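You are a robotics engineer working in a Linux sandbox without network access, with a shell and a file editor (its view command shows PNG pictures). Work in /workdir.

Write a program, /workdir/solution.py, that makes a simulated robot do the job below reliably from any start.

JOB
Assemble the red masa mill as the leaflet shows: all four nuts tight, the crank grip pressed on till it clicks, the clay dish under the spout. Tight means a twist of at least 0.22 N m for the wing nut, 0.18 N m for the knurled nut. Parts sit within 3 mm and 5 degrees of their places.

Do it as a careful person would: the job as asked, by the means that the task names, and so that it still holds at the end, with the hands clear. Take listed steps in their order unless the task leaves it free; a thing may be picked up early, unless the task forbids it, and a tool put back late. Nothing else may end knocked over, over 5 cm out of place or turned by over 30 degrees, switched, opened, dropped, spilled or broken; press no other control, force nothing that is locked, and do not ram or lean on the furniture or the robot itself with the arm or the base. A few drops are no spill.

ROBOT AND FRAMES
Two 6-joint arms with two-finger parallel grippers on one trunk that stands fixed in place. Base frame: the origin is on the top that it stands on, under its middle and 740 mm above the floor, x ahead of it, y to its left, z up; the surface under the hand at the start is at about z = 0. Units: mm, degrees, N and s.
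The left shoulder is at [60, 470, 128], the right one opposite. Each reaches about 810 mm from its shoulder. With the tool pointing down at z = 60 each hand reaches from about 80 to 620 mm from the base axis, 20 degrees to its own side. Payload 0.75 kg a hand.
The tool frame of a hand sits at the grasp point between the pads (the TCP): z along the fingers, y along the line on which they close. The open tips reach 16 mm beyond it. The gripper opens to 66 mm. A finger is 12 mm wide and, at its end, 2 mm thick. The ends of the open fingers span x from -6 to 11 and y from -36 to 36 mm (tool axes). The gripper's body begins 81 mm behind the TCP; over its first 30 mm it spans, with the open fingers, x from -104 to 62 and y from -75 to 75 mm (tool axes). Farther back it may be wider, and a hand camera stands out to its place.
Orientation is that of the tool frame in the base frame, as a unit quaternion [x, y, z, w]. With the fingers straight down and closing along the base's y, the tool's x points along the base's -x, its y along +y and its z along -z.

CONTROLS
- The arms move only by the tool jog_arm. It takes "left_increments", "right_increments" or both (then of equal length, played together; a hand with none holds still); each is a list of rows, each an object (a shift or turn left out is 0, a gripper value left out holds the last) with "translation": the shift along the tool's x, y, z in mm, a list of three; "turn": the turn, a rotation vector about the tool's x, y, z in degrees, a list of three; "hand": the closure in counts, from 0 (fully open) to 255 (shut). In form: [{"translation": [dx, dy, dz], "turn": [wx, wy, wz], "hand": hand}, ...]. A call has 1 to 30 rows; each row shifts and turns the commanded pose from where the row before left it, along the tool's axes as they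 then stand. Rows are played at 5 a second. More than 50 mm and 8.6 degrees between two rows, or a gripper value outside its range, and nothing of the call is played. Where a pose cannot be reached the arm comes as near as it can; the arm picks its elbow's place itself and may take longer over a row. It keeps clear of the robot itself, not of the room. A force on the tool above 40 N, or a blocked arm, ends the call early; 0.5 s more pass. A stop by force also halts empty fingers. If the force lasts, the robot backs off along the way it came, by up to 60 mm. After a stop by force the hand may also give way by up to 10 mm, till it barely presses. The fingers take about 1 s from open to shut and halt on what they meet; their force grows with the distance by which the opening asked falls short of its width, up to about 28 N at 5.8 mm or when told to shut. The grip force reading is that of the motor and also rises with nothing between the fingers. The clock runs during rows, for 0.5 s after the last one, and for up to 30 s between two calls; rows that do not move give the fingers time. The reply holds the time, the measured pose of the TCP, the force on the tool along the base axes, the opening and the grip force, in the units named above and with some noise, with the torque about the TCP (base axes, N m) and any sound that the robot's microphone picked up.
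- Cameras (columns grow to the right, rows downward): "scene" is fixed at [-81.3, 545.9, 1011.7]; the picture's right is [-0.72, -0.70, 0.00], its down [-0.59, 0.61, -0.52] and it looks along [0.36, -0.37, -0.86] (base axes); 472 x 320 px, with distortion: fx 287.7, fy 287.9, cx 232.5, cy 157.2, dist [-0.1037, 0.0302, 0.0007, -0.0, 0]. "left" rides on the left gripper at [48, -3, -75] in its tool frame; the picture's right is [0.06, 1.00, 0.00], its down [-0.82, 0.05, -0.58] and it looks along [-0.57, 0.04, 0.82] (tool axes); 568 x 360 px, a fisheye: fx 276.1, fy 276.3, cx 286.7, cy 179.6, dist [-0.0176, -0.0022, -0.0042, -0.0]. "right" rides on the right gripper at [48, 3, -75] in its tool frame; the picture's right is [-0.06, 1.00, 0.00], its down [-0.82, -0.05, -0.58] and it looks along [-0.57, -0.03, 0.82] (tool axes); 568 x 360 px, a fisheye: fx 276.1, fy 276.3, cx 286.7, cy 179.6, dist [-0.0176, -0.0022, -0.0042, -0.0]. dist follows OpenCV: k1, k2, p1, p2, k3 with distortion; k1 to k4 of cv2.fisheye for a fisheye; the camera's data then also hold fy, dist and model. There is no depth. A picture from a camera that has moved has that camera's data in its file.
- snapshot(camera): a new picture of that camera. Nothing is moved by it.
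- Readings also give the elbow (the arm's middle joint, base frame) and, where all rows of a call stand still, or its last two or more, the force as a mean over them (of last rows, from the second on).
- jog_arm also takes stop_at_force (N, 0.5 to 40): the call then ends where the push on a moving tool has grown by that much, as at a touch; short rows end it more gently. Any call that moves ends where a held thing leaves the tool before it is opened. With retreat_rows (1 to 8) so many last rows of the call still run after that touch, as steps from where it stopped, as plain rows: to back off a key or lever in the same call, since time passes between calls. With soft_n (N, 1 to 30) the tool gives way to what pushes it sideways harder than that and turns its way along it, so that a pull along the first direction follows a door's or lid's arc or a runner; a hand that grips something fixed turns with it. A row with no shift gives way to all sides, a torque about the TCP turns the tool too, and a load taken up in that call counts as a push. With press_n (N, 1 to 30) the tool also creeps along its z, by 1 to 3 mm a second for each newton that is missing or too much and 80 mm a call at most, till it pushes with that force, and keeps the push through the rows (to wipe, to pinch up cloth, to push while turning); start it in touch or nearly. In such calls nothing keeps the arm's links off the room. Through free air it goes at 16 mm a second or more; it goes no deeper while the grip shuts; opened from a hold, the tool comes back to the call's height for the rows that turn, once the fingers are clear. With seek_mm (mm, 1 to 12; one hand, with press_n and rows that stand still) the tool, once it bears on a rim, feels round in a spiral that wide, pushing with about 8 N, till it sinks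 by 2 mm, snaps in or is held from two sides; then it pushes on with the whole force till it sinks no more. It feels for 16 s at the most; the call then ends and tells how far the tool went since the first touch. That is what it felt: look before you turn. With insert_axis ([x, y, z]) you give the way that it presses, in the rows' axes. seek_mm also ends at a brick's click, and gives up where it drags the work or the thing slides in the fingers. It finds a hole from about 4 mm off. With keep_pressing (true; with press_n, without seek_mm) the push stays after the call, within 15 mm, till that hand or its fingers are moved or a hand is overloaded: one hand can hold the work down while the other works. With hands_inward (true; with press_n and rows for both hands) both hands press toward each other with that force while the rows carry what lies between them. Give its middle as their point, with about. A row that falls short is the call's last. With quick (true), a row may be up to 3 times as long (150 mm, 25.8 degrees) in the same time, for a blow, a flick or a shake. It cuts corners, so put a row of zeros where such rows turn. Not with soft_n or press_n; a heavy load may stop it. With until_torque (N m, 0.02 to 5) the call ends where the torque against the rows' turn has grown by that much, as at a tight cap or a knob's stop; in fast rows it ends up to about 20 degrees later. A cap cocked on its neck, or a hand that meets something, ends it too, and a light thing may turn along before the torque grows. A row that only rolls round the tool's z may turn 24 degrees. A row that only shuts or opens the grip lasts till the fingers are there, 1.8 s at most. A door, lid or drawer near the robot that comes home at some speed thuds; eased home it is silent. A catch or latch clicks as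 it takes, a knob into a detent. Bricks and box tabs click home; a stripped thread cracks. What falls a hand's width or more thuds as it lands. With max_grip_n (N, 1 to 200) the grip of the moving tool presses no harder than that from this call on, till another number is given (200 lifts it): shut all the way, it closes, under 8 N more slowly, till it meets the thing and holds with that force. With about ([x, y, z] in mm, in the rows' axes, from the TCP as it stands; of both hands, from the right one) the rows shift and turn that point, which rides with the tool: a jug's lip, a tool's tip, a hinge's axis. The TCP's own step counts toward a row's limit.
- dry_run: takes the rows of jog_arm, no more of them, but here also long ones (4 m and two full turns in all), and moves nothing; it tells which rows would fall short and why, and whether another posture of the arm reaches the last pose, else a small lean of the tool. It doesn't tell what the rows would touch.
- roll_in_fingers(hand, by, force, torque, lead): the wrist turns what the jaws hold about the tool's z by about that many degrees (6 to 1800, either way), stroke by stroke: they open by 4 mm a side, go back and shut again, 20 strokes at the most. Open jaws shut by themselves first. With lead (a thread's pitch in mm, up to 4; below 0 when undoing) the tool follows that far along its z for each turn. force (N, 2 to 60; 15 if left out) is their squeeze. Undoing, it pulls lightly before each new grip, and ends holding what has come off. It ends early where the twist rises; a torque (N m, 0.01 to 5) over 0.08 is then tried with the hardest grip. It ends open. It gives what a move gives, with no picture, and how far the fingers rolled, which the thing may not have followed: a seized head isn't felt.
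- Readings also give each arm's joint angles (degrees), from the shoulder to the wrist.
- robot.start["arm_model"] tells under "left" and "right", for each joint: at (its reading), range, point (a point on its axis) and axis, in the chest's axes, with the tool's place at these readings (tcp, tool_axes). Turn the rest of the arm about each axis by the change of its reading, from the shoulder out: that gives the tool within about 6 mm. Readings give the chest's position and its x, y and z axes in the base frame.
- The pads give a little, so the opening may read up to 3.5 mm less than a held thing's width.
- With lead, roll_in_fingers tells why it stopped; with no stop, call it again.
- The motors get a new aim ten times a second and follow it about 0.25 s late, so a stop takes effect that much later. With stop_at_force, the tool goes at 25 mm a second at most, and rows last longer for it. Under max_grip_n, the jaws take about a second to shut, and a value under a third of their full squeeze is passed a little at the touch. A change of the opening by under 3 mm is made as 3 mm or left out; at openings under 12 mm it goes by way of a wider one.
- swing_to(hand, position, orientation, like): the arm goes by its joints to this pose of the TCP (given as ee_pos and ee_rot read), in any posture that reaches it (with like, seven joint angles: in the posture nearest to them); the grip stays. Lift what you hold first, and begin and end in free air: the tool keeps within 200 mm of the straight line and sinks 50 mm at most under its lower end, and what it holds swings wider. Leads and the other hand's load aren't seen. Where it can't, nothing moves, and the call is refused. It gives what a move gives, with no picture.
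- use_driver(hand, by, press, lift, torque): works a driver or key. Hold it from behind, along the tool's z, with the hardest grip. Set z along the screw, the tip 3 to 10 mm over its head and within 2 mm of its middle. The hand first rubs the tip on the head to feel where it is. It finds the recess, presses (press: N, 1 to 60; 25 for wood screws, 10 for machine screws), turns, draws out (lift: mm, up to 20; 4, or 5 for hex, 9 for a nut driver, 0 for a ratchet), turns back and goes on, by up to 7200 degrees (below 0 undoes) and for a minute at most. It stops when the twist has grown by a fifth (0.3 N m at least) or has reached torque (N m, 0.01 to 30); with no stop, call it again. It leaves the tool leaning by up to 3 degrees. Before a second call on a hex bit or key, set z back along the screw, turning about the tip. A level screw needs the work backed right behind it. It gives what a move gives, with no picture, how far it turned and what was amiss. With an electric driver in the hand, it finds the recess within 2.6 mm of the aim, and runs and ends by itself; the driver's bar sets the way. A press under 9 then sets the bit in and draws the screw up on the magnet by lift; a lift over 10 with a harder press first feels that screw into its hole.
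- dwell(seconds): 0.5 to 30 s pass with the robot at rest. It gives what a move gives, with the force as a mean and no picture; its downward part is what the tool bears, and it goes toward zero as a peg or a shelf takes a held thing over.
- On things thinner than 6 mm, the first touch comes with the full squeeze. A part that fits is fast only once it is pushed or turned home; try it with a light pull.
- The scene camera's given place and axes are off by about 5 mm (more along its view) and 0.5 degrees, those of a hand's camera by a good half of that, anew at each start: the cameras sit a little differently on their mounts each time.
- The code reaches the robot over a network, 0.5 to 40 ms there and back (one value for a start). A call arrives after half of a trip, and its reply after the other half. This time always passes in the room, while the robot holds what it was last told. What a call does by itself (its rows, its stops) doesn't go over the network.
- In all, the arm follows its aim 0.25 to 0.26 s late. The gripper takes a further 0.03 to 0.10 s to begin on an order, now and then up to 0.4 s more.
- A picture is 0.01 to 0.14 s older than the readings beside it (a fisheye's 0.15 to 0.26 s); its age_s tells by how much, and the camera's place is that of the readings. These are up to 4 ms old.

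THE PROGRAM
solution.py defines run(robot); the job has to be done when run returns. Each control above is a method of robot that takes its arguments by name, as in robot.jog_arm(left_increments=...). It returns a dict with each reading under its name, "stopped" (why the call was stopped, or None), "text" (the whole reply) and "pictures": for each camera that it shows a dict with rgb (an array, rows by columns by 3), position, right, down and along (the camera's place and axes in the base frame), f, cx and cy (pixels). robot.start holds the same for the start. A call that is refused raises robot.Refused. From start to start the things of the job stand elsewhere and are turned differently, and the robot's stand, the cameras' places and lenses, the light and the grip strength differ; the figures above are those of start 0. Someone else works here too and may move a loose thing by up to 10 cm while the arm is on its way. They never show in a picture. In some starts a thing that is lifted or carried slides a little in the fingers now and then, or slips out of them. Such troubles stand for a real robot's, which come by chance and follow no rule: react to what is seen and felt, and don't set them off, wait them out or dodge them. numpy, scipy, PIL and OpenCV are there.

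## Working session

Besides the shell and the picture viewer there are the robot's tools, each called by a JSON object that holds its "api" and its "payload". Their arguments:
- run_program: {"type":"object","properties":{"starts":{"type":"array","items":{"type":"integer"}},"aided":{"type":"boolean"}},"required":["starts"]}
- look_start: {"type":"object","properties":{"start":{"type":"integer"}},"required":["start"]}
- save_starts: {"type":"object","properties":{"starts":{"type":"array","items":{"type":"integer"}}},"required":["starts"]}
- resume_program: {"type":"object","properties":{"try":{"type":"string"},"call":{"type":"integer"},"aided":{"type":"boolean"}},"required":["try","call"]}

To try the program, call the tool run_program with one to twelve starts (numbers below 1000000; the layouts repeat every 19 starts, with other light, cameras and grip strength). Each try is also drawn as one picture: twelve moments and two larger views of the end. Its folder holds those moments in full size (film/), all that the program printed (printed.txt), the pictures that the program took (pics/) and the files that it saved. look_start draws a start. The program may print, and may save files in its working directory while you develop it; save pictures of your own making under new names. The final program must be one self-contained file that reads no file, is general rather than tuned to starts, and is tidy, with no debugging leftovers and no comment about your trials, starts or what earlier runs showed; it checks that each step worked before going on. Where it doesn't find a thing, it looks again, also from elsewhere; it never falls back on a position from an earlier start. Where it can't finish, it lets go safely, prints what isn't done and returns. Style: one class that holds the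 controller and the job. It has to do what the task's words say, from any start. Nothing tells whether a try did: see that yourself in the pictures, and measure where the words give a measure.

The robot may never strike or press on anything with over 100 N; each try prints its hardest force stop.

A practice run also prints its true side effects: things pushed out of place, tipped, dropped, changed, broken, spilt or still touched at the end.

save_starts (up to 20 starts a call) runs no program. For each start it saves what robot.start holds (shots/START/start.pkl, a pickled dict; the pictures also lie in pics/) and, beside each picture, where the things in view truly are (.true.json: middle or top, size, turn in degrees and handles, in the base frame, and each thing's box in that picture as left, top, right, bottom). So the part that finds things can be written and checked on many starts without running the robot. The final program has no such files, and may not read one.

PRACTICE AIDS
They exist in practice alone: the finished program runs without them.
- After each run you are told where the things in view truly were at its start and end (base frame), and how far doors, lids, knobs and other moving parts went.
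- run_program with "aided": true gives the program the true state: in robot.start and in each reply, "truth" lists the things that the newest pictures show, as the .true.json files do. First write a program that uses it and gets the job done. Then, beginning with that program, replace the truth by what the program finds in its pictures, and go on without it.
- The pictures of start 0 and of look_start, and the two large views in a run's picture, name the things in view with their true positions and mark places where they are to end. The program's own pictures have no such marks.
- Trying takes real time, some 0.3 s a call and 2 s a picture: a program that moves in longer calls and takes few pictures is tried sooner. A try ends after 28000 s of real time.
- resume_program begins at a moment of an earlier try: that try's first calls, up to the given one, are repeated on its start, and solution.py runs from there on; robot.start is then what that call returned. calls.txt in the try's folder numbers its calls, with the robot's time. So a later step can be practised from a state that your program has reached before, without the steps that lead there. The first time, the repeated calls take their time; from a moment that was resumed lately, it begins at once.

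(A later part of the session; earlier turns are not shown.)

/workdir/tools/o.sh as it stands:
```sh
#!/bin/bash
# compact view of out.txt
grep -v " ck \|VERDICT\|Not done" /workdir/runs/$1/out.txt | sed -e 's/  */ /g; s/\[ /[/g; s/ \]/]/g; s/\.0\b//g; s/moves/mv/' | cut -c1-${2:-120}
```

{"api": "run_program", "payload": {"starts": [31,32,33,34,35,36,37,39,43,46], "aided": true}}

```text
start 31: the program ran to its end; ended at 2007 s after 1157 calls; force stops 0; side effects: none; picture: runs/061_start31/film.png
truly, at the start (base frame, mm): bronze bush middle [303.0, -48.0, 11.0], turned -70.0 degrees; mill spindle middle [134.0, -230.0, 98.0], turned -76.0 degrees; masa wiper middle [288.0, 165.0, 9.0], turned -20.0 degrees; grinding plate middle [213.0, 318.0, 12.0], turned -103.0 degrees; corn hopper middle [450.0, 555.0, 35.0], turned -97.0 degrees; feed worm middle [357.0, -198.0, 17.0], turned -67.0 degrees; ring gasket middle [246.0, 504.0, 16.0], turned -67.0 degrees; upper plate middle [449.0, 367.0, 15.0], turned -92.0 degrees; bearing bridge middle [623.0, -120.0, 7.0], turned -64.0 degrees; nylon bush middle [224.0, -209.0, 12.0], turned -72.0 degrees; mill crank middle [444.0, -120.0, 15.0], turned -125.0 degrees; crank washer middle [122.0, -181.0, 39.0], turned -76.0 degrees; clay dish middle [281.0, -309.0, 19.0], turned -97.0 degrees; wing nut middle [279.0, -118.0, 10.0], turned -31.0 degrees; wing nut middle [166.0, 53.0, 10.0], turned 14.0 degrees; wing nut middle [167.0, -77.0, 10.0], turned 40.0 degrees
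truly, at the end (base frame, mm): mill spindle middle [395.0, 89.0, 140.0], turned 90.0 degrees; corn hopper middle [396.0, 90.0, 139.0], turned 126.0 degrees; feed worm middle [395.0, 89.0, 122.0], turned -1.0 degrees; upper plate middle [389.0, 79.0, 109.0], turned 149.0 degrees; bearing bridge middle [395.0, 90.0, 187.0], turned -90.0 degrees; nylon bush middle [395.0, 89.0, 192.0], turned -19.0 degrees; mill crank middle [395.0, 34.0, 217.0], turned -90.0 degrees; crank washer middle [394.0, 88.0, 220.0], turned 139.0 degrees; clay dish middle [274.0, 91.0, 19.0], turned 56.0 degrees; wing nut middle [482.0, 90.0, 113.0], turned -112.0 degrees; wing nut middle [352.0, 165.0, 113.0], turned -114.0 degrees; wing nut middle [352.0, 15.0, 113.0], turned 140.0 degrees; knurled nut middle [394.0, 88.0, 230.0], turned -35.0 degrees; crank grip middle [395.0, -23.0, 229.0], turned -163.0 degrees; gasket rest middle [245.0, 504.0, 7.0], turned -67.0 degrees; leaflet middle [644.0, 350.0, 133.0], turned -90.0 degrees
0 troubles; The mill is assembled. / VERDICT [('mill crank', [395.0, 34.0, 217.0], 199.0, 2, -90.0), ('crank grip', [395.0, -23.0, 229.0], 207.0, 2 /

start 32: the program ran to its end; ended at 2473 s after 1473 calls; force stops 0; side effects: none; picture: runs/061_start32/film.png
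truly, at the start (base frame, mm): bronze bush middle [308.0, -51.0, 11.0], turned -95.0 degrees; mill spindle middle [275.0, -332.0, 98.0], turned -99.0 degrees; masa wiper middle [279.0, 124.0, 9.0], turned -37.0 degrees; grinding plate middle [219.0, 329.0, 12.0], turned -104.0 degrees; corn hopper middle [465.0, 563.0, 35.0], turned -93.0 degrees; feed worm middle [301.0, -136.0, 17.0], turned -51.0 degrees; ring gasket middle [247.0, 499.0, 16.0], turned -71.0 degrees; upper plate middle [445.0, 357.0, 15.0], turned -89.0 degrees; bearing bridge middle [573.0, -85.0, 7.0], turned -64.0 degrees; nylon bush middle [204.0, -205.0, 12.0], turned -86.0 degrees; mill crank middle [425.0, -138.0, 15.0], turned -106.0 degrees; crank washer middle [283.0, -283.0, 39.0], turned -99.0 degrees; clay dish middle [402.0, -337.0, 19.0], turned -101.0 degrees; wing nut middle [156.0, 79.0, 10.0], turned 12.0 degrees; wing nut middle [193.0, -24.0, 10.0], turned 1.0 degrees; wing nut middle [204.0, -88.0, 10.0], turned 16.0 degrees
truly, at the end (base frame, mm): mill spindle middle [395.0, 89.0, 140.0], turned -4.0 degrees; corn hopper middle [395.0, 89.0, 139.0], turned 145.0 degrees; feed worm middle [395.0, 90.0, 122.0], turned -4.0 degrees; upper plate middle [389.0, 79.0, 109.0], turned 150.0 degrees; bearing bridge middle [394.0, 90.0, 187.0], turned -90.0 degrees; nylon bush middle [394.0, 89.0, 192.0], turned -18.0 degrees; mill crank middle [396.0, 34.0, 218.0], turned -89.0 degrees; crank washer middle [394.0, 88.0, 220.0], turned -139.0 degrees; clay dish middle [276.0, 91.0, 19.0], turned 60.0 degrees; wing nut middle [351.0, 165.0, 113.0], turned 113.0 degrees; wing nut middle [351.0, 15.0, 113.0], turned 90.0 degrees; wing nut middle [482.0, 90.0, 113.0], turned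 -62.0 degrees; knurled nut middle [394.0, 88.0, 230.0], turned 15.0 degrees; crank grip middle [397.0, -22.0, 231.0], turned -92.0 degrees; spindle block middle [278.0, -311.0, 19.0], turned -99.0 degrees; gasket rest middle [246.0, 499.0, 7.0], turned -70.0 degrees
5 troubles; The mill is assembled. / VERDICT [] /

start 33: the program ran to its end; ended at 2218 s after 1346 calls; force stops 0; side effects: none; picture: runs/061_start33/film.png
truly, at the start (base frame, mm): bronze bush middle [309.0, -49.0, 11.0], turned -80.0 degrees; mill spindle middle [158.0, -283.0, 98.0], turned -123.0 degrees; masa wiper middle [237.0, 141.0, 9.0], turned -48.0 degrees; grinding plate middle [256.0, 327.0, 12.0], turned -78.0 degrees; corn hopper middle [440.0, 547.0, 35.0], turned -93.0 degrees; feed worm middle [288.0, -122.0, 17.0], turned -92.0 degrees; ring gasket middle [249.0, 507.0, 16.0], turned -91.0 degrees; upper plate middle [452.0, 352.0, 15.0], turned -90.0 degrees; bearing bridge middle [502.0, -215.0, 7.0], turned -84.0 degrees; nylon bush middle [369.0, -231.0, 12.0], turned -106.0 degrees; mill crank middle [421.0, -156.0, 15.0], turned -92.0 degrees; crank washer middle [185.0, -241.0, 39.0], turned -123.0 degrees; clay dish middle [303.0, -331.0, 19.0], turned -98.0 degrees; wing nut middle [166.0, 28.0, 10.0], turned -31.0 degrees; wing nut middle [194.0, -64.0, 10.0], turned 9.0 degrees; wing nut middle [213.0, -172.0, 10.0], turned 31.0 degrees
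truly, at the end (base frame, mm): mill spindle middle [395.0, 90.0, 140.0], turned 89.0 degrees; corn hopper middle [395.0, 90.0, 139.0], turned 134.0 degrees; feed worm middle [395.0, 91.0, 122.0], turned -1.0 degrees; upper plate middle [388.0, 80.0, 109.0], turned 150.0 degrees; bearing bridge middle [395.0, 91.0, 187.0], turned -90.0 degrees; nylon bush middle [395.0, 91.0, 192.0], turned -18.0 degrees; mill crank middle [395.0, 36.0, 217.0], turned -90.0 degrees; crank washer middle [395.0, 90.0, 220.0], turned 139.0 degrees; clay dish middle [271.0, 92.0, 19.0], turned 65.0 degrees; wing nut middle [352.0, 15.0, 114.0], turned 136.0 degrees; wing nut middle [351.0, 165.0, 114.0], turned 32.0 degrees; wing nut middle [482.0, 90.0, 113.0], turned 127.0 degrees; knurled nut middle [395.0, 91.0, 232.0], turned 28.0 degrees; crank grip middle [395.0, -20.0, 228.0], turned -144.0 degrees; gasket rest middle [250.0, 506.0, 7.0], turned -92.0 degrees; spindle block middle [171.0, -265.0, 19.0], turned -122.0 degrees
0 troubles; The mill is assembled. / VERDICT [('mill crank', [395.0, 36.0, 217.0], 198.0, 3, -90.0), ('clay dish', [271.0, 92.0, 19.0], 0.0, 0, 65. /

start 34: the program ran to its end; ended at 2417 s after 1451 calls; force stops 2, the hardest at 44 N; side effects: none; picture: runs/061_start34/film.png
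truly, at the start (base frame, mm): bronze bush middle [301.0, -47.0, 11.0], turned -94.0 degrees; mill spindle middle [146.0, -285.0, 98.0], turned -108.0 degrees; masa wiper middle [262.0, 131.0, 9.0], turned -42.0 degrees; grinding plate middle [260.0, 313.0, 12.0], turned -84.0 degrees; corn hopper middle [442.0, 556.0, 35.0], turned -106.0 degrees; feed worm middle [302.0, -121.0, 17.0], turned -79.0 degrees; ring gasket middle [247.0, 478.0, 16.0], turned -104.0 degrees; upper plate middle [448.0, 337.0, 15.0], turned -92.0 degrees; bearing bridge middle [498.0, -251.0, 7.0], turned -96.0 degrees; nylon bush middle [221.0, -92.0, 12.0], turned -119.0 degrees; mill crank middle [425.0, -172.0, 15.0], turned -96.0 degrees; crank washer middle [161.0, -237.0, 39.0], turned -108.0 degrees; clay dish middle [392.0, -329.0, 19.0], turned -86.0 degrees; wing nut middle [196.0, 11.0, 10.0], turned -36.0 degrees; wing nut middle [161.0, -57.0, 10.0], turned 17.0 degrees; wing nut middle [233.0, -45.0, 10.0], turned -11.0 degrees
truly, at the end (base frame, mm): mill spindle middle [396.0, 89.0, 140.0], turned 84.0 degrees; corn hopper middle [395.0, 90.0, 139.0], turned 135.0 degrees; feed worm middle [395.0, 90.0, 122.0], turned -7.0 degrees; upper plate middle [389.0, 78.0, 109.0], turned 150.0 degrees; bearing bridge middle [396.0, 90.0, 187.0], turned 90.0 degrees; nylon bush middle [396.0, 89.0, 192.0], turned -89.0 degrees; mill crank middle [396.0, 34.0, 218.0], turned -90.0 degrees; clay dish middle [275.0, 90.0, 19.0], turned -76.0 degrees; wing nut middle [352.0, 165.0, 113.0], turned -119.0 degrees; wing nut middle [352.0, 15.0, 113.0], turned 144.0 degrees; knurled nut middle [396.0, 88.0, 230.0], turned 116.0 degrees; crank grip middle [397.0, -22.0, 231.0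], turned -151.0 degrees; gasket rest middle [246.0, 479.0, 7.0], turned -103.0 degrees; spindle block middle [152.0, -264.0, 19.0], turned -108.0 degrees; leaflet middle [644.0, 350.0, 133.0], turned -90.0 degrees
7 troubles; The mill is assembled. / VERDICT [] /

start 35: the program ran to its end; ended at 2431 s after 1518 calls; force stops 0; side effects: none; picture: runs/061_start35/film.png
truly, at the start (base frame, mm): bronze bush middle [215.0, 37.0, 11.0], turned -87.0 degrees; mill spindle middle [180.0, -281.0, 98.0], turned -106.0 degrees; masa wiper middle [267.0, 148.0, 9.0], turned -37.0 degrees; grinding plate middle [288.0, 317.0, 12.0], turned -99.0 degrees; corn hopper middle [461.0, 548.0, 35.0], turned -92.0 degrees; feed worm middle [276.0, -126.0, 17.0], turned -87.0 degrees; ring gasket middle [257.0, 509.0, 16.0], turned -102.0 degrees; upper plate middle [452.0, 352.0, 15.0], turned -90.0 degrees; bearing bridge middle [496.0, -124.0, 7.0], turned -87.0 degrees; nylon bush middle [350.0, -215.0, 12.0], turned -98.0 degrees; mill crank middle [416.0, -145.0, 15.0], turned -85.0 degrees; crank washer middle [194.0, -233.0, 39.0], turned -106.0 degrees; clay dish middle [331.0, -334.0, 19.0], turned -126.0 degrees; wing nut middle [199.0, -42.0, 10.0], turned -18.0 degrees; wing nut middle [131.0, 42.0, 10.0], turned 16.0 degrees; wing nut middle [156.0, -85.0, 10.0], turned 18.0 degrees
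truly, at the end (base frame, mm): mill spindle middle [395.0, 89.0, 140.0], turned 84.0 degrees; corn hopper middle [395.0, 90.0, 139.0], turned 148.0 degrees; feed worm middle [395.0, 89.0, 122.0], turned -5.0 degrees; upper plate middle [389.0, 79.0, 109.0], turned 149.0 degrees; bearing bridge middle [395.0, 90.0, 187.0], turned -90.0 degrees; nylon bush middle [395.0, 89.0, 192.0], turned -90.0 degrees; mill crank middle [395.0, 33.0, 218.0], turned -90.0 degrees; crank washer middle [395.0, 88.0, 220.0], turned 118.0 degrees; clay dish middle [275.0, 90.0, 19.0], turned 36.0 degrees; wing nut middle [352.0, 165.0, 113.0], turned -119.0 degrees; wing nut middle [352.0, 15.0, 113.0], turned 151.0 degrees; wing nut middle [482.0, 90.0, 113.0], turned -49.0 degrees; knurled nut middle [395.0, 88.0, 229.0], turned -11.0 degrees; crank grip middle [395.0, -22.0, 231.0], turned -82.0 degrees; gasket rest middle [256.0, 509.0, 7.0], turned -102.0 degrees; spindle block middle [186.0, -260.0, 19.0], turned -106.0 degrees
1 troubles; The mill is assembled. / VERDICT [] /

start 36: the program ran to its end; ended at 2178 s after 1270 calls; force stops 0; side effects: none; picture: runs/061_start36/film.png
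truly, at the start (base frame, mm): bronze bush middle [290.0, -53.0, 11.0], turned -82.0 degrees; mill spindle middle [212.0, -279.0, 98.0], turned -116.0 degrees; masa wiper middle [258.0, 132.0, 9.0], turned -51.0 degrees; grinding plate middle [250.0, 320.0, 12.0], turned -109.0 degrees; corn hopper middle [437.0, 550.0, 35.0], turned -74.0 degrees; feed worm middle [277.0, -122.0, 17.0], turned -84.0 degrees; ring gasket middle [257.0, 478.0, 16.0], turned -88.0 degrees; upper plate middle [446.0, 360.0, 15.0], turned -89.0 degrees; bearing bridge middle [504.0, -246.0, 7.0], turned -103.0 degrees; nylon bush middle [192.0, -146.0, 12.0], turned -121.0 degrees; mill crank middle [415.0, -139.0, 15.0], turned -94.0 degrees; crank washer middle [234.0, -234.0, 39.0], turned -116.0 degrees; clay dish middle [361.0, -341.0, 19.0], turned -84.0 degrees; wing nut middle [171.0, 1.0, 10.0], turned -38.0 degrees; wing nut middle [225.0, -93.0, 10.0], turned -40.0 degrees; wing nut middle [118.0, -112.0, 10.0], turned 30.0 degrees
truly, at the end (base frame, mm): mill spindle middle [395.0, 89.0, 140.0], turned 90.0 degrees; corn hopper middle [396.0, 90.0, 139.0], turned 149.0 degrees; feed worm middle [395.0, 90.0, 122.0], turned -1.0 degrees; upper plate middle [389.0, 79.0, 109.0], turned 150.0 degrees; bearing bridge middle [395.0, 90.0, 187.0], turned 90.0 degrees; nylon bush middle [395.0, 89.0, 192.0], turned -55.0 degrees; mill crank middle [395.0, 34.0, 218.0], turned -90.0 degrees; crank washer middle [395.0, 88.0, 220.0], turned 119.0 degrees; clay dish middle [276.0, 91.0, 19.0], turned 88.0 degrees; wing nut middle [351.0, 165.0, 113.0], turned -167.0 degrees; wing nut middle [351.0, 15.0, 113.0], turned -28.0 degrees; wing nut middle [482.0, 90.0, 113.0],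 turned -3.0 degrees; knurled nut middle [395.0, 88.0, 230.0], turned -175.0 degrees; crank grip middle [395.0, -22.0, 230.0], turned -94.0 degrees; gasket rest middle [257.0, 478.0, 7.0], turned -89.0 degrees; spindle block middle [222.0, -260.0, 19.0], turned -116.0 degrees
3 troubles; The mill is assembled. / VERDICT [] /

start 37: the program ran to its end; ended at 2130 s after 1258 calls; force stops 1, the hardest at 43 N; side effects: none; picture: runs/061_start37/film.png
truly, at the start (base frame, mm): bronze bush middle [340.0, -48.0, 11.0], turned -89.0 degrees; mill spindle middle [130.0, -199.0, 98.0], turned -109.0 degrees; masa wiper middle [213.0, 135.0, 9.0], turned -64.0 degrees; grinding plate middle [247.0, 320.0, 12.0], turned -76.0 degrees; corn hopper middle [447.0, 578.0, 35.0], turned -106.0 degrees; feed worm middle [167.0, -12.0, 17.0], turned -66.0 degrees; ring gasket middle [248.0, 512.0, 16.0], turned -79.0 degrees; upper plate middle [452.0, 352.0, 15.0], turned -90.0 degrees; bearing bridge middle [545.0, -223.0, 7.0], turned -65.0 degrees; nylon bush middle [247.0, -222.0, 12.0], turned -88.0 degrees; mill crank middle [501.0, -22.0, 15.0], turned -60.0 degrees; crank washer middle [146.0, -151.0, 39.0], turned -109.0 degrees; clay dish middle [328.0, -333.0, 19.0], turned -76.0 degrees; wing nut middle [281.0, -57.0, 10.0], turned -1.0 degrees; wing nut middle [202.0, -80.0, 10.0], turned -15.0 degrees; wing nut middle [363.0, -106.0, 10.0], turned 20.0 degrees
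truly, at the end (base frame, mm): mill spindle middle [395.0, 90.0, 140.0], turned 85.0 degrees; corn hopper middle [396.0, 90.0, 139.0], turned 135.0 degrees; feed worm middle [395.0, 90.0, 122.0], turned 85.0 degrees; upper plate middle [389.0, 79.0, 109.0], turned 150.0 degrees; bearing bridge middle [395.0, 90.0, 187.0], turned -90.0 degrees; nylon bush middle [395.0, 89.0, 192.0], turned -54.0 degrees; mill crank middle [396.0, 34.0, 218.0], turned -89.0 degrees; crank washer middle [394.0, 88.0, 220.0], turned -53.0 degrees; clay dish middle [274.0, 90.0, 19.0], turned 92.0 degrees; wing nut middle [482.0, 90.0, 113.0], turned -178.0 degrees; wing nut middle [351.0, 15.0, 113.0], turned 174.0 degrees; wing nut middle [351.0, 165.0, 113.0], turned -49.0 degrees; knurled nut middle [395.0, 88.0, 229.0], turned 101.0 degrees; crank grip middle [396.0, -22.0, 232.0], turned -122.0 degrees; gasket rest middle [247.0, 511.0, 7.0], turned -79.0 degrees; leaflet middle [644.0, 350.0, 133.0], turned -90.0 degrees
1 troubles; The mill is assembled. / VERDICT [] /

start 39: the program ran to its end; ended at 2615 s after 1641 calls; force stops 1, the hardest at 52 N; side effects: none; picture: runs/061_start39/film.png
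truly, at the start (base frame, mm): bronze bush middle [348.0, -57.0, 11.0], turned -98.0 degrees; mill spindle middle [179.0, -323.0, 98.0], turned -108.0 degrees; masa wiper middle [190.0, 135.0, 9.0], turned -28.0 degrees; grinding plate middle [280.0, 318.0, 12.0], turned -100.0 degrees; corn hopper middle [462.0, 576.0, 35.0], turned -96.0 degrees; feed worm middle [364.0, -190.0, 17.0], turned -98.0 degrees; ring gasket middle [241.0, 506.0, 16.0], turned -72.0 degrees; upper plate middle [452.0, 352.0, 15.0], turned -90.0 degrees; bearing bridge middle [606.0, -149.0, 7.0], turned -78.0 degrees; nylon bush middle [305.0, -181.0, 12.0], turned -116.0 degrees; mill crank middle [505.0, -107.0, 15.0], turned -69.0 degrees; crank washer middle [194.0, -275.0, 39.0], turned -108.0 degrees; clay dish middle [375.0, -312.0, 19.0], turned -109.0 degrees; wing nut middle [175.0, 27.0, 10.0], turned 12.0 degrees; wing nut middle [157.0, -39.0, 10.0], turned 11.0 degrees; wing nut middle [253.0, -128.0, 10.0], turned 31.0 degrees
truly, at the end (base frame, mm): mill spindle middle [395.0, 90.0, 140.0], turned 85.0 degrees; corn hopper middle [395.0, 91.0, 139.0], turned 140.0 degrees; feed worm middle [395.0, 90.0, 122.0], turned -95.0 degrees; upper plate middle [389.0, 79.0, 109.0], turned 150.0 degrees; bearing bridge middle [395.0, 90.0, 187.0], turned -90.0 degrees; nylon bush middle [396.0, 89.0, 192.0], turned -89.0 degrees; mill crank middle [397.0, 34.0, 218.0], turned -89.0 degrees; crank washer middle [395.0, 89.0, 220.0], turned 139.0 degrees; clay dish middle [275.0, 90.0, 19.0], turned -155.0 degrees; wing nut middle [351.0, 165.0, 114.0], turned -41.0 degrees; wing nut middle [352.0, 15.0, 114.0], turned 151.0 degrees; knurled nut middle [396.0, 89.0, 229.0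], turned 142.0 degrees; crank grip middle [398.0, -22.0, 232.0], turned -118.0 degrees; gasket rest middle [241.0, 506.0, 7.0], turned -73.0 degrees; spindle block middle [186.0, -302.0, 19.0], turned -108.0 degrees; leaflet middle [644.0, 350.0, 133.0], turned -90.0 degrees
3 troubles; The mill is assembled. / VERDICT [] /

start 43: the program ran to its end; ended at 2338 s after 1414 calls; force stops 0; side effects: none; picture: runs/061_start43/film.png
truly, at the start (base frame, mm): bronze bush middle [336.0, -58.0, 11.0], turned -87.0 degrees; mill spindle middle [224.0, -331.0, 98.0], turned -121.0 degrees; masa wiper middle [238.0, 162.0, 9.0], turned -33.0 degrees; grinding plate middle [220.0, 318.0, 12.0], turned -105.0 degrees; corn hopper middle [453.0, 546.0, 35.0], turned -82.0 degrees; feed worm middle [367.0, -200.0, 17.0], turned -85.0 degrees; ring gasket middle [257.0, 490.0, 16.0], turned -100.0 degrees; upper plate middle [452.0, 352.0, 15.0], turned -90.0 degrees; bearing bridge middle [557.0, -201.0, 7.0], turned -103.0 degrees; nylon bush middle [260.0, -176.0, 12.0], turned -96.0 degrees; mill crank middle [442.0, -125.0, 15.0], turned -94.0 degrees; crank washer middle [250.0, -288.0, 39.0], turned -121.0 degrees; clay dish middle [394.0, -305.0, 19.0], turned -114.0 degrees; wing nut middle [345.0, -108.0, 10.0], turned -35.0 degrees; wing nut middle [141.0, -27.0, 10.0], turned -20.0 degrees; wing nut middle [204.0, -179.0, 10.0], turned 0.0 degrees
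truly, at the end (base frame, mm): mill spindle middle [395.0, 91.0, 140.0], turned 88.0 degrees; corn hopper middle [395.0, 90.0, 139.0], turned 160.0 degrees; feed worm middle [395.0, 91.0, 122.0], turned -92.0 degrees; upper plate middle [389.0, 78.0, 109.0], turned 150.0 degrees; bearing bridge middle [395.0, 91.0, 187.0], turned -90.0 degrees; nylon bush middle [395.0, 91.0, 192.0], turned -55.0 degrees; mill crank middle [394.0, 36.0, 217.0], turned -91.0 degrees; crank washer middle [395.0, 90.0, 220.0], turned 125.0 degrees; clay dish middle [273.0, 88.0, 19.0], turned 54.0 degrees; wing nut middle [482.0, 90.0, 113.0], turned -101.0 degrees; wing nut middle [351.0, 15.0, 113.0], turned 98.0 degrees; wing nut middle [351.0, 165.0, 113.0], turned 171.0 degrees; knurled nut middle [395.0, 91.0, 231.0], turned 28.0 degrees; crank grip middle [394.0, -20.0, 228.0], turned -141.0 degrees; gasket rest middle [257.0, 489.0, 7.0], turned -100.0 degrees; spindle block middle [236.0, -312.0, 19.0], turned -121.0 degrees
0 troubles; The mill is assembled. / VERDICT [('mill crank', [394.0, 36.0, 217.0], 198.0, 3, -91.0), ('crank grip', [394.0, -20.0, 228.0], 206.0, 3 /

start 46: the program ran to its end; ended at 1065 s after 613 calls; force stops 0; side effects: none; picture: runs/061_start46/film.png
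truly, at the start (base frame, mm): bronze bush middle [287.0, -91.0, 11.0], turned -62.0 degrees; mill spindle middle [192.0, -267.0, 98.0], turned -114.0 degrees; masa wiper middle [204.0, 141.0, 9.0], turned -49.0 degrees; grinding plate middle [252.0, 319.0, 12.0], turned -96.0 degrees; corn hopper middle [441.0, 541.0, 35.0], turned -99.0 degrees; feed worm middle [358.0, -188.0, 17.0], turned -69.0 degrees; ring gasket middle [257.0, 504.0, 16.0], turned -107.0 degrees; upper plate middle [452.0, 352.0, 15.0], turned -90.0 degrees; bearing bridge middle [559.0, -109.0, 7.0], turned -80.0 degrees; nylon bush middle [303.0, -188.0, 12.0], turned -82.0 degrees; mill crank middle [463.0, -103.0, 15.0], turned -115.0 degrees; crank washer middle [212.0, -221.0, 39.0], turned -114.0 degrees; clay dish middle [355.0, -296.0, 19.0], turned -92.0 degrees; wing nut middle [243.0, 14.0, 10.0], turned -7.0 degrees; wing nut middle [319.0, -1.0, 10.0], turned 17.0 degrees; wing nut middle [171.0, -98.0, 10.0], turned 49.0 degrees
truly, at the end (base frame, mm): mill spindle middle [395.0, 91.0, 140.0], turned 118.0 degrees; corn hopper middle [441.0, 541.0, 35.0], turned -99.0 degrees; feed worm middle [395.0, 91.0, 122.0], turned -62.0 degrees; ring gasket middle [394.0, 89.0, 92.0], turned 147.0 degrees; upper plate middle [389.0, 79.0, 111.0], turned 150.0 degrees; bearing bridge middle [559.0, -109.0, 7.0], turned -80.0 degrees; nylon bush middle [303.0, -188.0, 12.0], turned -82.0 degrees; mill crank middle [463.0, -103.0, 15.0], turned -115.0 degrees; crank washer middle [223.0, -229.0, 39.0], turned -101.0 degrees; clay dish middle [355.0, -296.0, 19.0], turned -92.0 degrees; wing nut middle [352.0, 15.0, 117.0], turned 151.0 degrees; wing nut middle [482.0, 90.0,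 113.0], turned 67.0 degrees; wing nut middle [351.0, 165.0, 118.0], turned 77.0 degrees; knurled nut middle [344.0, -46.0, 9.0], turned -97.0 degrees; crank grip middle [381.0, -129.0, 21.0], turned -97.0 degrees; leaflet middle [644.0, 350.0, 133.0], turned -90.0 degrees
0 troubles;                                                           ~~~~~~~^^^ / TypeError: 'NoneType' object is not subscriptable /
```

```bash
cd /workdir; tail -22 runs/061_start46/out.txt | cut -c1-170; for s in 31 33 43; do echo == $s; tools/o.sh 061_start$s 150 | sed -n '/\] crank \[/,$p'; grep VERDICT runs/061_start$s/out.txt; done
```

```text
[401 656s] wing nut [244.  13.] l 2.3 10@-6 -> 10@-76 drop 0.0 
[428 694s]  gate 11.7 moves 10  [ 0.2  0.4  7.3 -0.1 -0.2  0. ]
[429 694s]  down 4  [ 0.3 -0.   6.1 -0.1 -0.3 -0. ] [0.3, -0.6, 11.2]
[433 697s]  ratings [51 50 25]
[433 697s]  inspect [-0.  0.  6.  0.  0.  0.] [([351.0, 15.0], [110.0, 129.0], -75.0, 0)]
[433 697s] ck 11 call 433 cpu 139 real 795
[470 796s] ck 12 call 470 cpu 144 real 866
[502 857s]  twist 0.37 by 176 w 17.4
[505 860s] ck 13 call 505 cpu 156 real 911
[559 974s]  twist 0.26 by 18 w 19.5
[562 977s] ck 14 call 562 cpu 165 real 1013
Traceback (most recent call last):
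  File "/workdir/src/g_job.py", line 1212, in persist
    step()
    ~~~~^^
  File "/workdir/src/g_job.py", line 1098, in tighten_wing_nut
    twist = self.stroke(arm, posture[5] - 215, 0.5)
  File "<string>", line 121, in stroke
  File "/workdir/src/g_job.py", line 1034, in stroke
    if peak >= torque or self.twist(arm) < peak - 0.15 or arm.aim[5] < end + 3:
                                                          ~~~~~~~^^^
TypeError: 'NoneType' object is not subscriptable
== 31
[819 1474s] crank [470. -77.] r 11.5 0@55 -> 0@-0 drop 0 stage [278. -60.] tilt 0>0
[834 1518s] crank [278. -60.] l 5.6 20@180 -> 20@-63 drop 0 
[870 1573s] gate 26.3 mv 5 [-0.2 -0.1 17.1 -0. 0.5 0.2]
[880 1582s] gate 10.7 mv 8 [-0.4 -0.5 2.2 -0.1 0.4 0.1]
[881 1583s] down -2 [-0.5 -0.2 -2.2 0. 0.1 0.1] [4.4, -4.6, 2.2]
[885 1585s] ratings [53 52 35 14]
[885 1585s] inspect [0.5 -0. -0.9 0.6 5.3 -0.3] [([420, 41], [195, 236], -62, 5)]
[885 1585s] washer [115. -184.] r 10 40@180 -> 40@58 drop 4 
[914 1635s] gate 12.3 mv 12 12>4 [0.3 -0. 4.3 0.1 -0.1 0.1]
[915 1636s] down 4 [0.1 -0.1 4.1 0.1 -0.1 0.1] [0.4, 1.5, 4.5]
[919 1638s] ratings [46 44 26]
[919 1638s] inspect [0. -0. 0. 0. 0. 0.] [([394, 88], [218, 224], 168, 5)]
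[919 1638s] knurled nut [266. 33.] l 3.3 -10@60 -> -10@-106 drop 0 
[945 1681s] gate 11.3 mv 8 [1. -0.5 6.6 0.2 0.2 0.1]
[946 1682s] down 3 [1.1 0.6 6.5 0.7 -0.1 0.2] [-3.1, 4, 2.1]
[950 1684s] ratings [62 60 37]
[950 1684s] inspect [-0. -0. 5. 0. -0. -0.] []
[952 1684s] ratings [58 54 39]
[952 1684s] inspect [-0. -0. 5. 0. -0. 0.] []
[1037 1850s] twist 0.31 by 89 w 28.1
[1051 1866s] twist 0.31 by 108 w 28.1
[1058 1871s] crank grip [456. 12.] r 7 40@105 -> 42@46 drop 0 
[1084 1915s] gate 20.6 mv 7 [0.1 -0.6 13. -0.1 -0. -0.]
[1085 1916s] down 4 [0. -1. 4.4 -0.2 -0.1 0.2] [0.8, 0.3, 2.5]
[1088 1919s] down -2 [1. -0.7 -3. 0.1 0. -0.] [-2.1, -3.6, -1.6]
[1092 1921s] ratings [53 25 22 24]
[1092 1921s] inspect [0. 0. 0. 0. 0. 0.] []
[1106 1940s] SOUND jog_arm heard: snap ['heard']
[1108 1944s] dish [276. -312.] r 4.4 20@-44 -> 20@106 drop 0 
[1151 1995s] ratings [56 59 37]
[1151 1995s] inspect [-0.4 -0. -0.6 -0.5 0.5 0.] [([274, 91], [0, 39], 56, 0)]
The mill is assembled.
VERDICT [('mill crank', [395.0, 34.0, 217.0], 199.0, 2, -90.0), ('crank grip', [395.0, -23.0, 229.0], 207.0, 2, -163.0)]
== 33
[1008 1690s] crank [425. -102.] r 9.8 10@89 -> 10@90 drop 0 stage [220. 58.] tilt 0>0
[1022 1729s] crank [220. 58.] l 3.3 20@-90 -> 21@-62 drop 0 
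[1042 1764s] gate 26.3 mv 3 [0. -0.2 18.5 0.1 -0.2 -0.1]
[1052 1778s] gate 10.7 mv 8 11>1 [-0.5 -0.7 0.9 -0.1 0.6 -0.]
[1053 1779s] down -2 [1.1 -0.2 -1.5 -0.1 0.1 0.1] [3.6, -4.3, 0.4]
[1057 1781s] ratings [52 47 39 14]
[1057 1781s] inspect [0.9 -0.3 -0.5 0.7 5.7 -0.6] [([420, 42], [194, 237], -62, 5)]
[1057 1781s] washer [187. -242.] r 10.4 40@135 -> 40@58 drop 4 
[1083 1822s] gate 12.3 mv 10 [0.8 -0.7 3.8 -0. -0. -0.]
[1084 1823s] down 4 [1.1 -0.7 4.2 -0.2 -0.2 -0.] [-3.3, -5, -1.2]
[1088 1826s] ratings [46 45 20]
[1088 1826s] inspect [0. -0. 0. 0. 0. 0.] [([393, 89], [218, 223], 170, 5)]
[1088 1826s] knurled nut [301. 16.] l 3.9 -20@45 -> -20@13 drop 0 
[1125 1899s] gate 11.3 mv 16 11>11 11>11 11>11 11>7 [0.8 1.2 7.3 0.4 -0.5 -0.1]
[1127 1901s] down 3 [-0.8 1.1 7.6 0. 0.1 0.2] [-2.8, 4.2, -2]
[1131 1903s] ratings [42 38 29]
[1131 1903s] inspect [0. -0. 5. 0. 0. 0.] []
[1133 1903s] ratings [46 44 37]
[1133 1903s] inspect [-0. 0. 5. -0. -0. -0.] []
[1213 2050s] twist 0.33 by 72 w 27
[1226 2063s] twist 0.33 by 72 w 27
[1233 2068s] crank grip [364. -116.] l 3.8 40@-30 -> 38@-58 drop 0 
[1258 2106s] gate 20.6 mv 6 [0.2 1. 13.4 0. 0.3 -0.]
[1259 2107s] down 4 [-1.5 1. 2.8 0. 0.4 0.1] [3.8, -5.2, 2.1]
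[1262 2110s] down -2 [-0.3 -0.2 -1.5 -0. 0.1 -0.2] [2.5, -4.5, 1.3]
[1266 2112s] ratings [59 46 25 15]
[1266 2112s] inspect [0. 0. 0. 0. 0. 0.] []
[1280 2133s] SOUND jog_arm heard: snap ['heard']
[1282 2136s] dish [304. -332.] r 4.4 20@-59 -> 20@106 drop 0 
[1290 2149s] SLIP [-1.4 -0. 0.6 0. 7. 0.]
[1341 2208s] ratings [51 50 36]
[1341 2208s] inspect [1.6 0.6 -0.3 0.2 0.6 -0.] [([271, 92], [0, 39], 65, 0)]
The mill is assembled.
VERDICT [('mill crank', [395.0, 36.0, 217.0], 198.0, 3, -90.0), ('clay dish', [271.0, 92.0, 19.0], 0.0, 0, 65.0), ('crank grip', [395.0, -20.0, 228.0], 206.0, 3, -144.0)]
== 43
[1087 1837s] crank [450. -73.] r 9.5 0@85 -> 0@60 drop 0 stage [249. 30.] tilt 0>0
[1108 1887s] crank [249. 30.] l 3.5 20@-120 -> 20@-59 drop 0 
[1132 1926s] gate 26.3 mv 7 [1.1 -0.8 19.2 -0.1 0.4 -0.]
[1139 1932s] gate 10.7 mv 5 [-0.3 -0. 3.2 0. 0.3 0.1]
[1140 1932s] down -2 [-0.5 -0.3 -1. 0.1 0.1 0.1] [4.5, -4.9, 3.2]
[1144 1934s] ratings [41 42 35 11]
[1144 1934s] inspect [0.5 -0.6 0.3 -0. 5.1 0.] [([423, 42], [194, 236], -59, 5)]
[1144 1934s] washer [252. -289.] r 10.5 40@135 -> 40@60 drop 4 
[1180 1990s] gate 12.3 mv 17 8>7 [-0.7 0.6 7.5 0.3 0.4 0.1]
[1181 1991s] down 4 [-1.6 1.1 4.8 0.5 0.4 0.2] [-0.3, -0.6, 5.5]
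[1185 1993s] ratings [42 41 25]
[1185 1993s] inspect [-0. 0. -0. -0. -0. -0.] [([395, 90], [218, 223], 171, 5)]
[1185 1993s] knurled nut [286. -20.] l 2 10@-30 -> 10@-47 drop 0 
[1212 2035s] gate 11.3 mv 10 [0.2 0.7 6.7 0. -0.3 -0.2]
[1213 2036s] down 3 [0.8 0.3 6.7 -0.1 -0.5 -0.1] [1.2, -2.9, 10.8]
[1217 2038s] ratings [62 58 37]
[1217 2038s] inspect [-0. 0. 5. -0. -0. 0.] []
[1219 2038s] ratings [59 56 34]
[1219 2038s] inspect [-0. 0. 5. -0. -0. 0.] []
[1301 2191s] twist 0.34 by 88 w 27.3
[1310 2202s] twist 0.34 by 84 w 27
[1317 2207s] crank grip [469. -2.] r 6.7 40@90 -> 43@58 drop 0 
[1343 2249s] gate 20.6 mv 7 [-0.6 -0.3 13.4 -0. -0.1 0.1]
[1344 2250s] down 4 [-0.3 -0.6 4.7 -0.1 -0. -0.] [0.7, 0.6, 0.8]
[1347 2253s] down -2 [-0.7 -0.7 -2.7 -0.2 -0.3 0.2] [-2.4, -3.5, -2.4]
[1351 2255s] ratings [53 25 20 17]
[1351 2255s] inspect [0. 0. 0. 0. 0. 0.] []
[1364 2273s] SOUND jog_arm heard: snap ['heard']
[1366 2276s] dish [394. -307.] r 4.4 20@-59 -> 20@106 drop 0 
[1409 2327s] ratings [53 52 30]
[1409 2327s] inspect [0.7 1.7 -0.4 -0.1 0.9 0.] [([273, 88], [0, 39], 54, 0)]
The mill is assembled.
VERDICT [('mill crank', [394.0, 36.0, 217.0], 198.0, 3, -91.0), ('crank grip', [394.0, -20.0, 228.0], 206.0, 3, -141.0)]
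```

```bash
cd /workdir; for s in 32 34 35 36 37 39; do echo == $s; tools/o.sh 061_start$s 170 | grep -B2 -A1 -E "Trouble|SLIP|FIND" | grep -v RECOVER | grep -v "^--"; done
```

```text
== 32
[240 415s] inspect [0.1 -0.1 0. 0. 0. -0.] [([393, 91], [105, 139], 29, 0)]
[240 415s] gasket [244. 501.] l 4.9 -20@165 -> -20@60 drop 8 
Trouble: the left arm stopped: stopped in row 7 (left hand): the held thing left the tool; the commanded pose is now the measured one
[253 450s] FIND gasket
[278 488s] found [245.6 497.9 4.5] yaw 0 tilt 0.2
[302 535s] down 4 [0.1 0.9 4.8 -0.1 0. 0.] [0.4, -0.7, 6.7]
[306 537s] ratings [84 85 80]
Trouble: the gasket has not come to rest on its seat
[311 542s] gasket [395. 89.] l 7.6 30@-45 -> 30@-60 drop 8 
Trouble: the left fingers closed to 13.6 mm, not to 9 mm
[323 563s] gasket [396. 91.] l 10.2 30@-90 -> 30@-60 drop 4 
[330 584s] SLIP [9.9 0. 17.4 0. 0. 0.]
[345 618s] down 4 [-1.7 -0.3 4.2 -0.3 0.1 -0.4] [0.2, -1.1, 1.6]
[1073 1853s] inspect [-0. -0. -0. 0. -0. 0.] [([395, 90], [180, 204], -13, 0)]
[1073 1853s] crank [440. -83.] r 10.4 0@74 -> 0@120 drop 0 stage [211. 30.] tilt 0>0
Trouble: the right arm stopped: stopped in row 6 (right hand): the held thing left the tool; the commanded pose is now the measured one
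[1087 1884s] FIND crank
[1112 1921s] found [441.3 -84.1 0.4] yaw -106.8 tilt 0
[1189 2059s] inspect [-0. 0. -0. -0. -0. 0.] [([395, 90], [218, 223], 4, 5)]
[1189 2059s] knurled nut [325. 9.] l 7.2 30@0 -> 30@-46 drop 0 
Trouble: the left arm finds no clear way
== 34
[612 1110s] twist 0.52 by 83 w 13.9
[628 1146s] twist 0.25 by 188 w 12.6
Trouble: the left arm stopped: stopped in row 4 (left hand): the force on the tool passed its limit at 42 N (the readings are from after the stop); the commanded pose is 
Trouble: the left arm stopped: stopped in row 2 (left hand): the force on the tool passed its limit at 44 N (the readings are from after the stop); the commanded pose is 
[815 1458s] bridge [499. -255.] r 8.6 0@83 -> 0@150 drop 0 stage [220. -20.] tilt 0>0
[832 1490s] bridge [220. -20.] l 3.8 -10@150 -> -10@-91 drop 0 
Trouble: the left arm stopped: stopped in row 6 (left hand): the held thing left the tool; the commanded pose is now the measured one
[847 1514s] FIND bridge
[873 1556s] found [220.3 -19.4 -0.1] yaw 149.8 tilt 0.1
[873 1556s] bridge [220. -19.] l 4.1 10@150 -> 10@-91 drop 0 
Trouble: the left arm stopped: stopped in row 6 (left hand): the held thing left the tool; the commanded pose is now the measured one
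[891 1584s] FIND bridge
[916 1626s] found [218.5 -22.3 -0.3] yaw 149.5 tilt 0.1
[1278 2195s] dish [392. -331.] r 4.3 20@-59 -> 20@105 drop 0 
[1355 2276s] ratings [52 57 49]
Trouble: the dish has not come to rest on its seat
[1359 2280s] dish [281. 95.] l 0.6 17@45 -> 17@-61 drop 0 
Trouble: the left arm stopped: stopped in row 10 (left hand): the held thing left the tool; the commanded pose is now the measured one
[1382 2314s] ratings [3 2 3]
[1384 2317s] ratings [5 4 4]
Trouble: the dish has not come to rest on its seat
[1388 2322s] FIND dish
[1413 2360s] found [241.4 99.6 -1.3] yaw -0 tilt 0.1
== 35
[461 826s] twist 0.32 by 51 w 18.3
[566 1023s] twist 0.62 by 25 w 12.9
Trouble: a wing nut does not get tight
== 36
[109 205s] inspect [-0. -0.4 1.1 0.3 -0.1 1.1] [([396, 90], [49, 231], 118, 0)]
[109 205s] wiper [256. 133.] l 10.7 -40@-96 -> -40@-16 drop 0 
[113 220s] FIND wiper
[118 231s] found [197.4 156.8 -0.5] yaw 38.5 tilt 0.1
[159 306s] inspect [-0. 0. 0. -0. -0. 0.] [([396, 90], [63, 81], 28, 0)]
[159 306s] grinding plate [249. 321.] l 1.4 -45@74 -> -45@29 drop 0 
Trouble: the left arm stopped: stopped in row 7 (left hand): the held thing left the tool; the commanded pose is now the measured one
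[172 330s] FIND grinding plate
[197 371s] found [246.2 322.1 1.7] yaw 74.1 tilt 0.1
[884 1566s] crank [418. -84.] r 11.6 20@86 -> 20@30 drop 0 stage [290. -51.] tilt 0>0
[898 1605s] crank [290. -51.] l 3.9 20@-150 -> 20@-60 drop 0 
Trouble: the left arm stopped: stopped in row 7 (left hand): the held thing left the tool; the commanded pose is now the measured one
[914 1630s] FIND crank
[940 1673s] found [294.3 -49.7 -0.1] yaw -151 tilt 0.1
[1206 2102s] SOUND jog_arm heard: snap ['heard']
[1208 2105s] dish [359. -340.] r 4.3 20@-59 -> 20@106 drop 0 
Trouble: the dish does not show in the hand
== 37
[266 466s] inspect [1.2 0.5 0.4 1.1 0.3 0.] [([395, 89], [90, 94], 179, 0)]
[266 466s] upper plate [440. 353.] l 1.4 -45@105 -> -45@-15 drop 0 
[271 482s] FIND upper plate
[275 488s] found [396.4 439. 1.2] yaw 1.8 tilt 0
[671 1196s] twist 0.32 by 200 w 13.7
[689 1231s] twist 0.27 by 202 w 13.5
Trouble: the left arm stopped: stopped in row 1 (left hand): the force on the tool passed its limit at 43 N (the readings are from after the stop); the commanded pose is 
== 39
[640 1104s] twist 0.56 by 26 w 12.9
[656 1133s] twist 0.55 by 27 w 13.3
Trouble: a wing nut does not get tight
[1091 1771s] twist 0.52 by 42 w 13.7
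[1094 1774s] hopper [453. 577.] l 0.6 33@90 -> 33@-30 drop 0 
[1102 1790s] SLIP [-0. 0. 4.2 0. 0. 0.]
[1119 1821s] gate 20 mv 11 [-0.3 0.4 14.2 0.2 0.1 0.]
[1497 2419s] dish [368. -309.] r 5 26@-54 -> 26@111 drop 0 
[1563 2485s] ratings [49 44 31]
Trouble: the dish has not come to rest on its seat
[1567 2489s] dish [271. 91.] l 0.9 17@-60 -> 17@-75 drop 0 
Trouble: the left arm stopped: stopped in row 9 (left hand): the force on the tool passed its limit at 52 N (the readings are from after the stop); the commanded pose is 
[1583 2523s] FIND dish
[1609 2563s] found [222.1 115.2 -0.2] yaw -0.1 tilt 0.1
```

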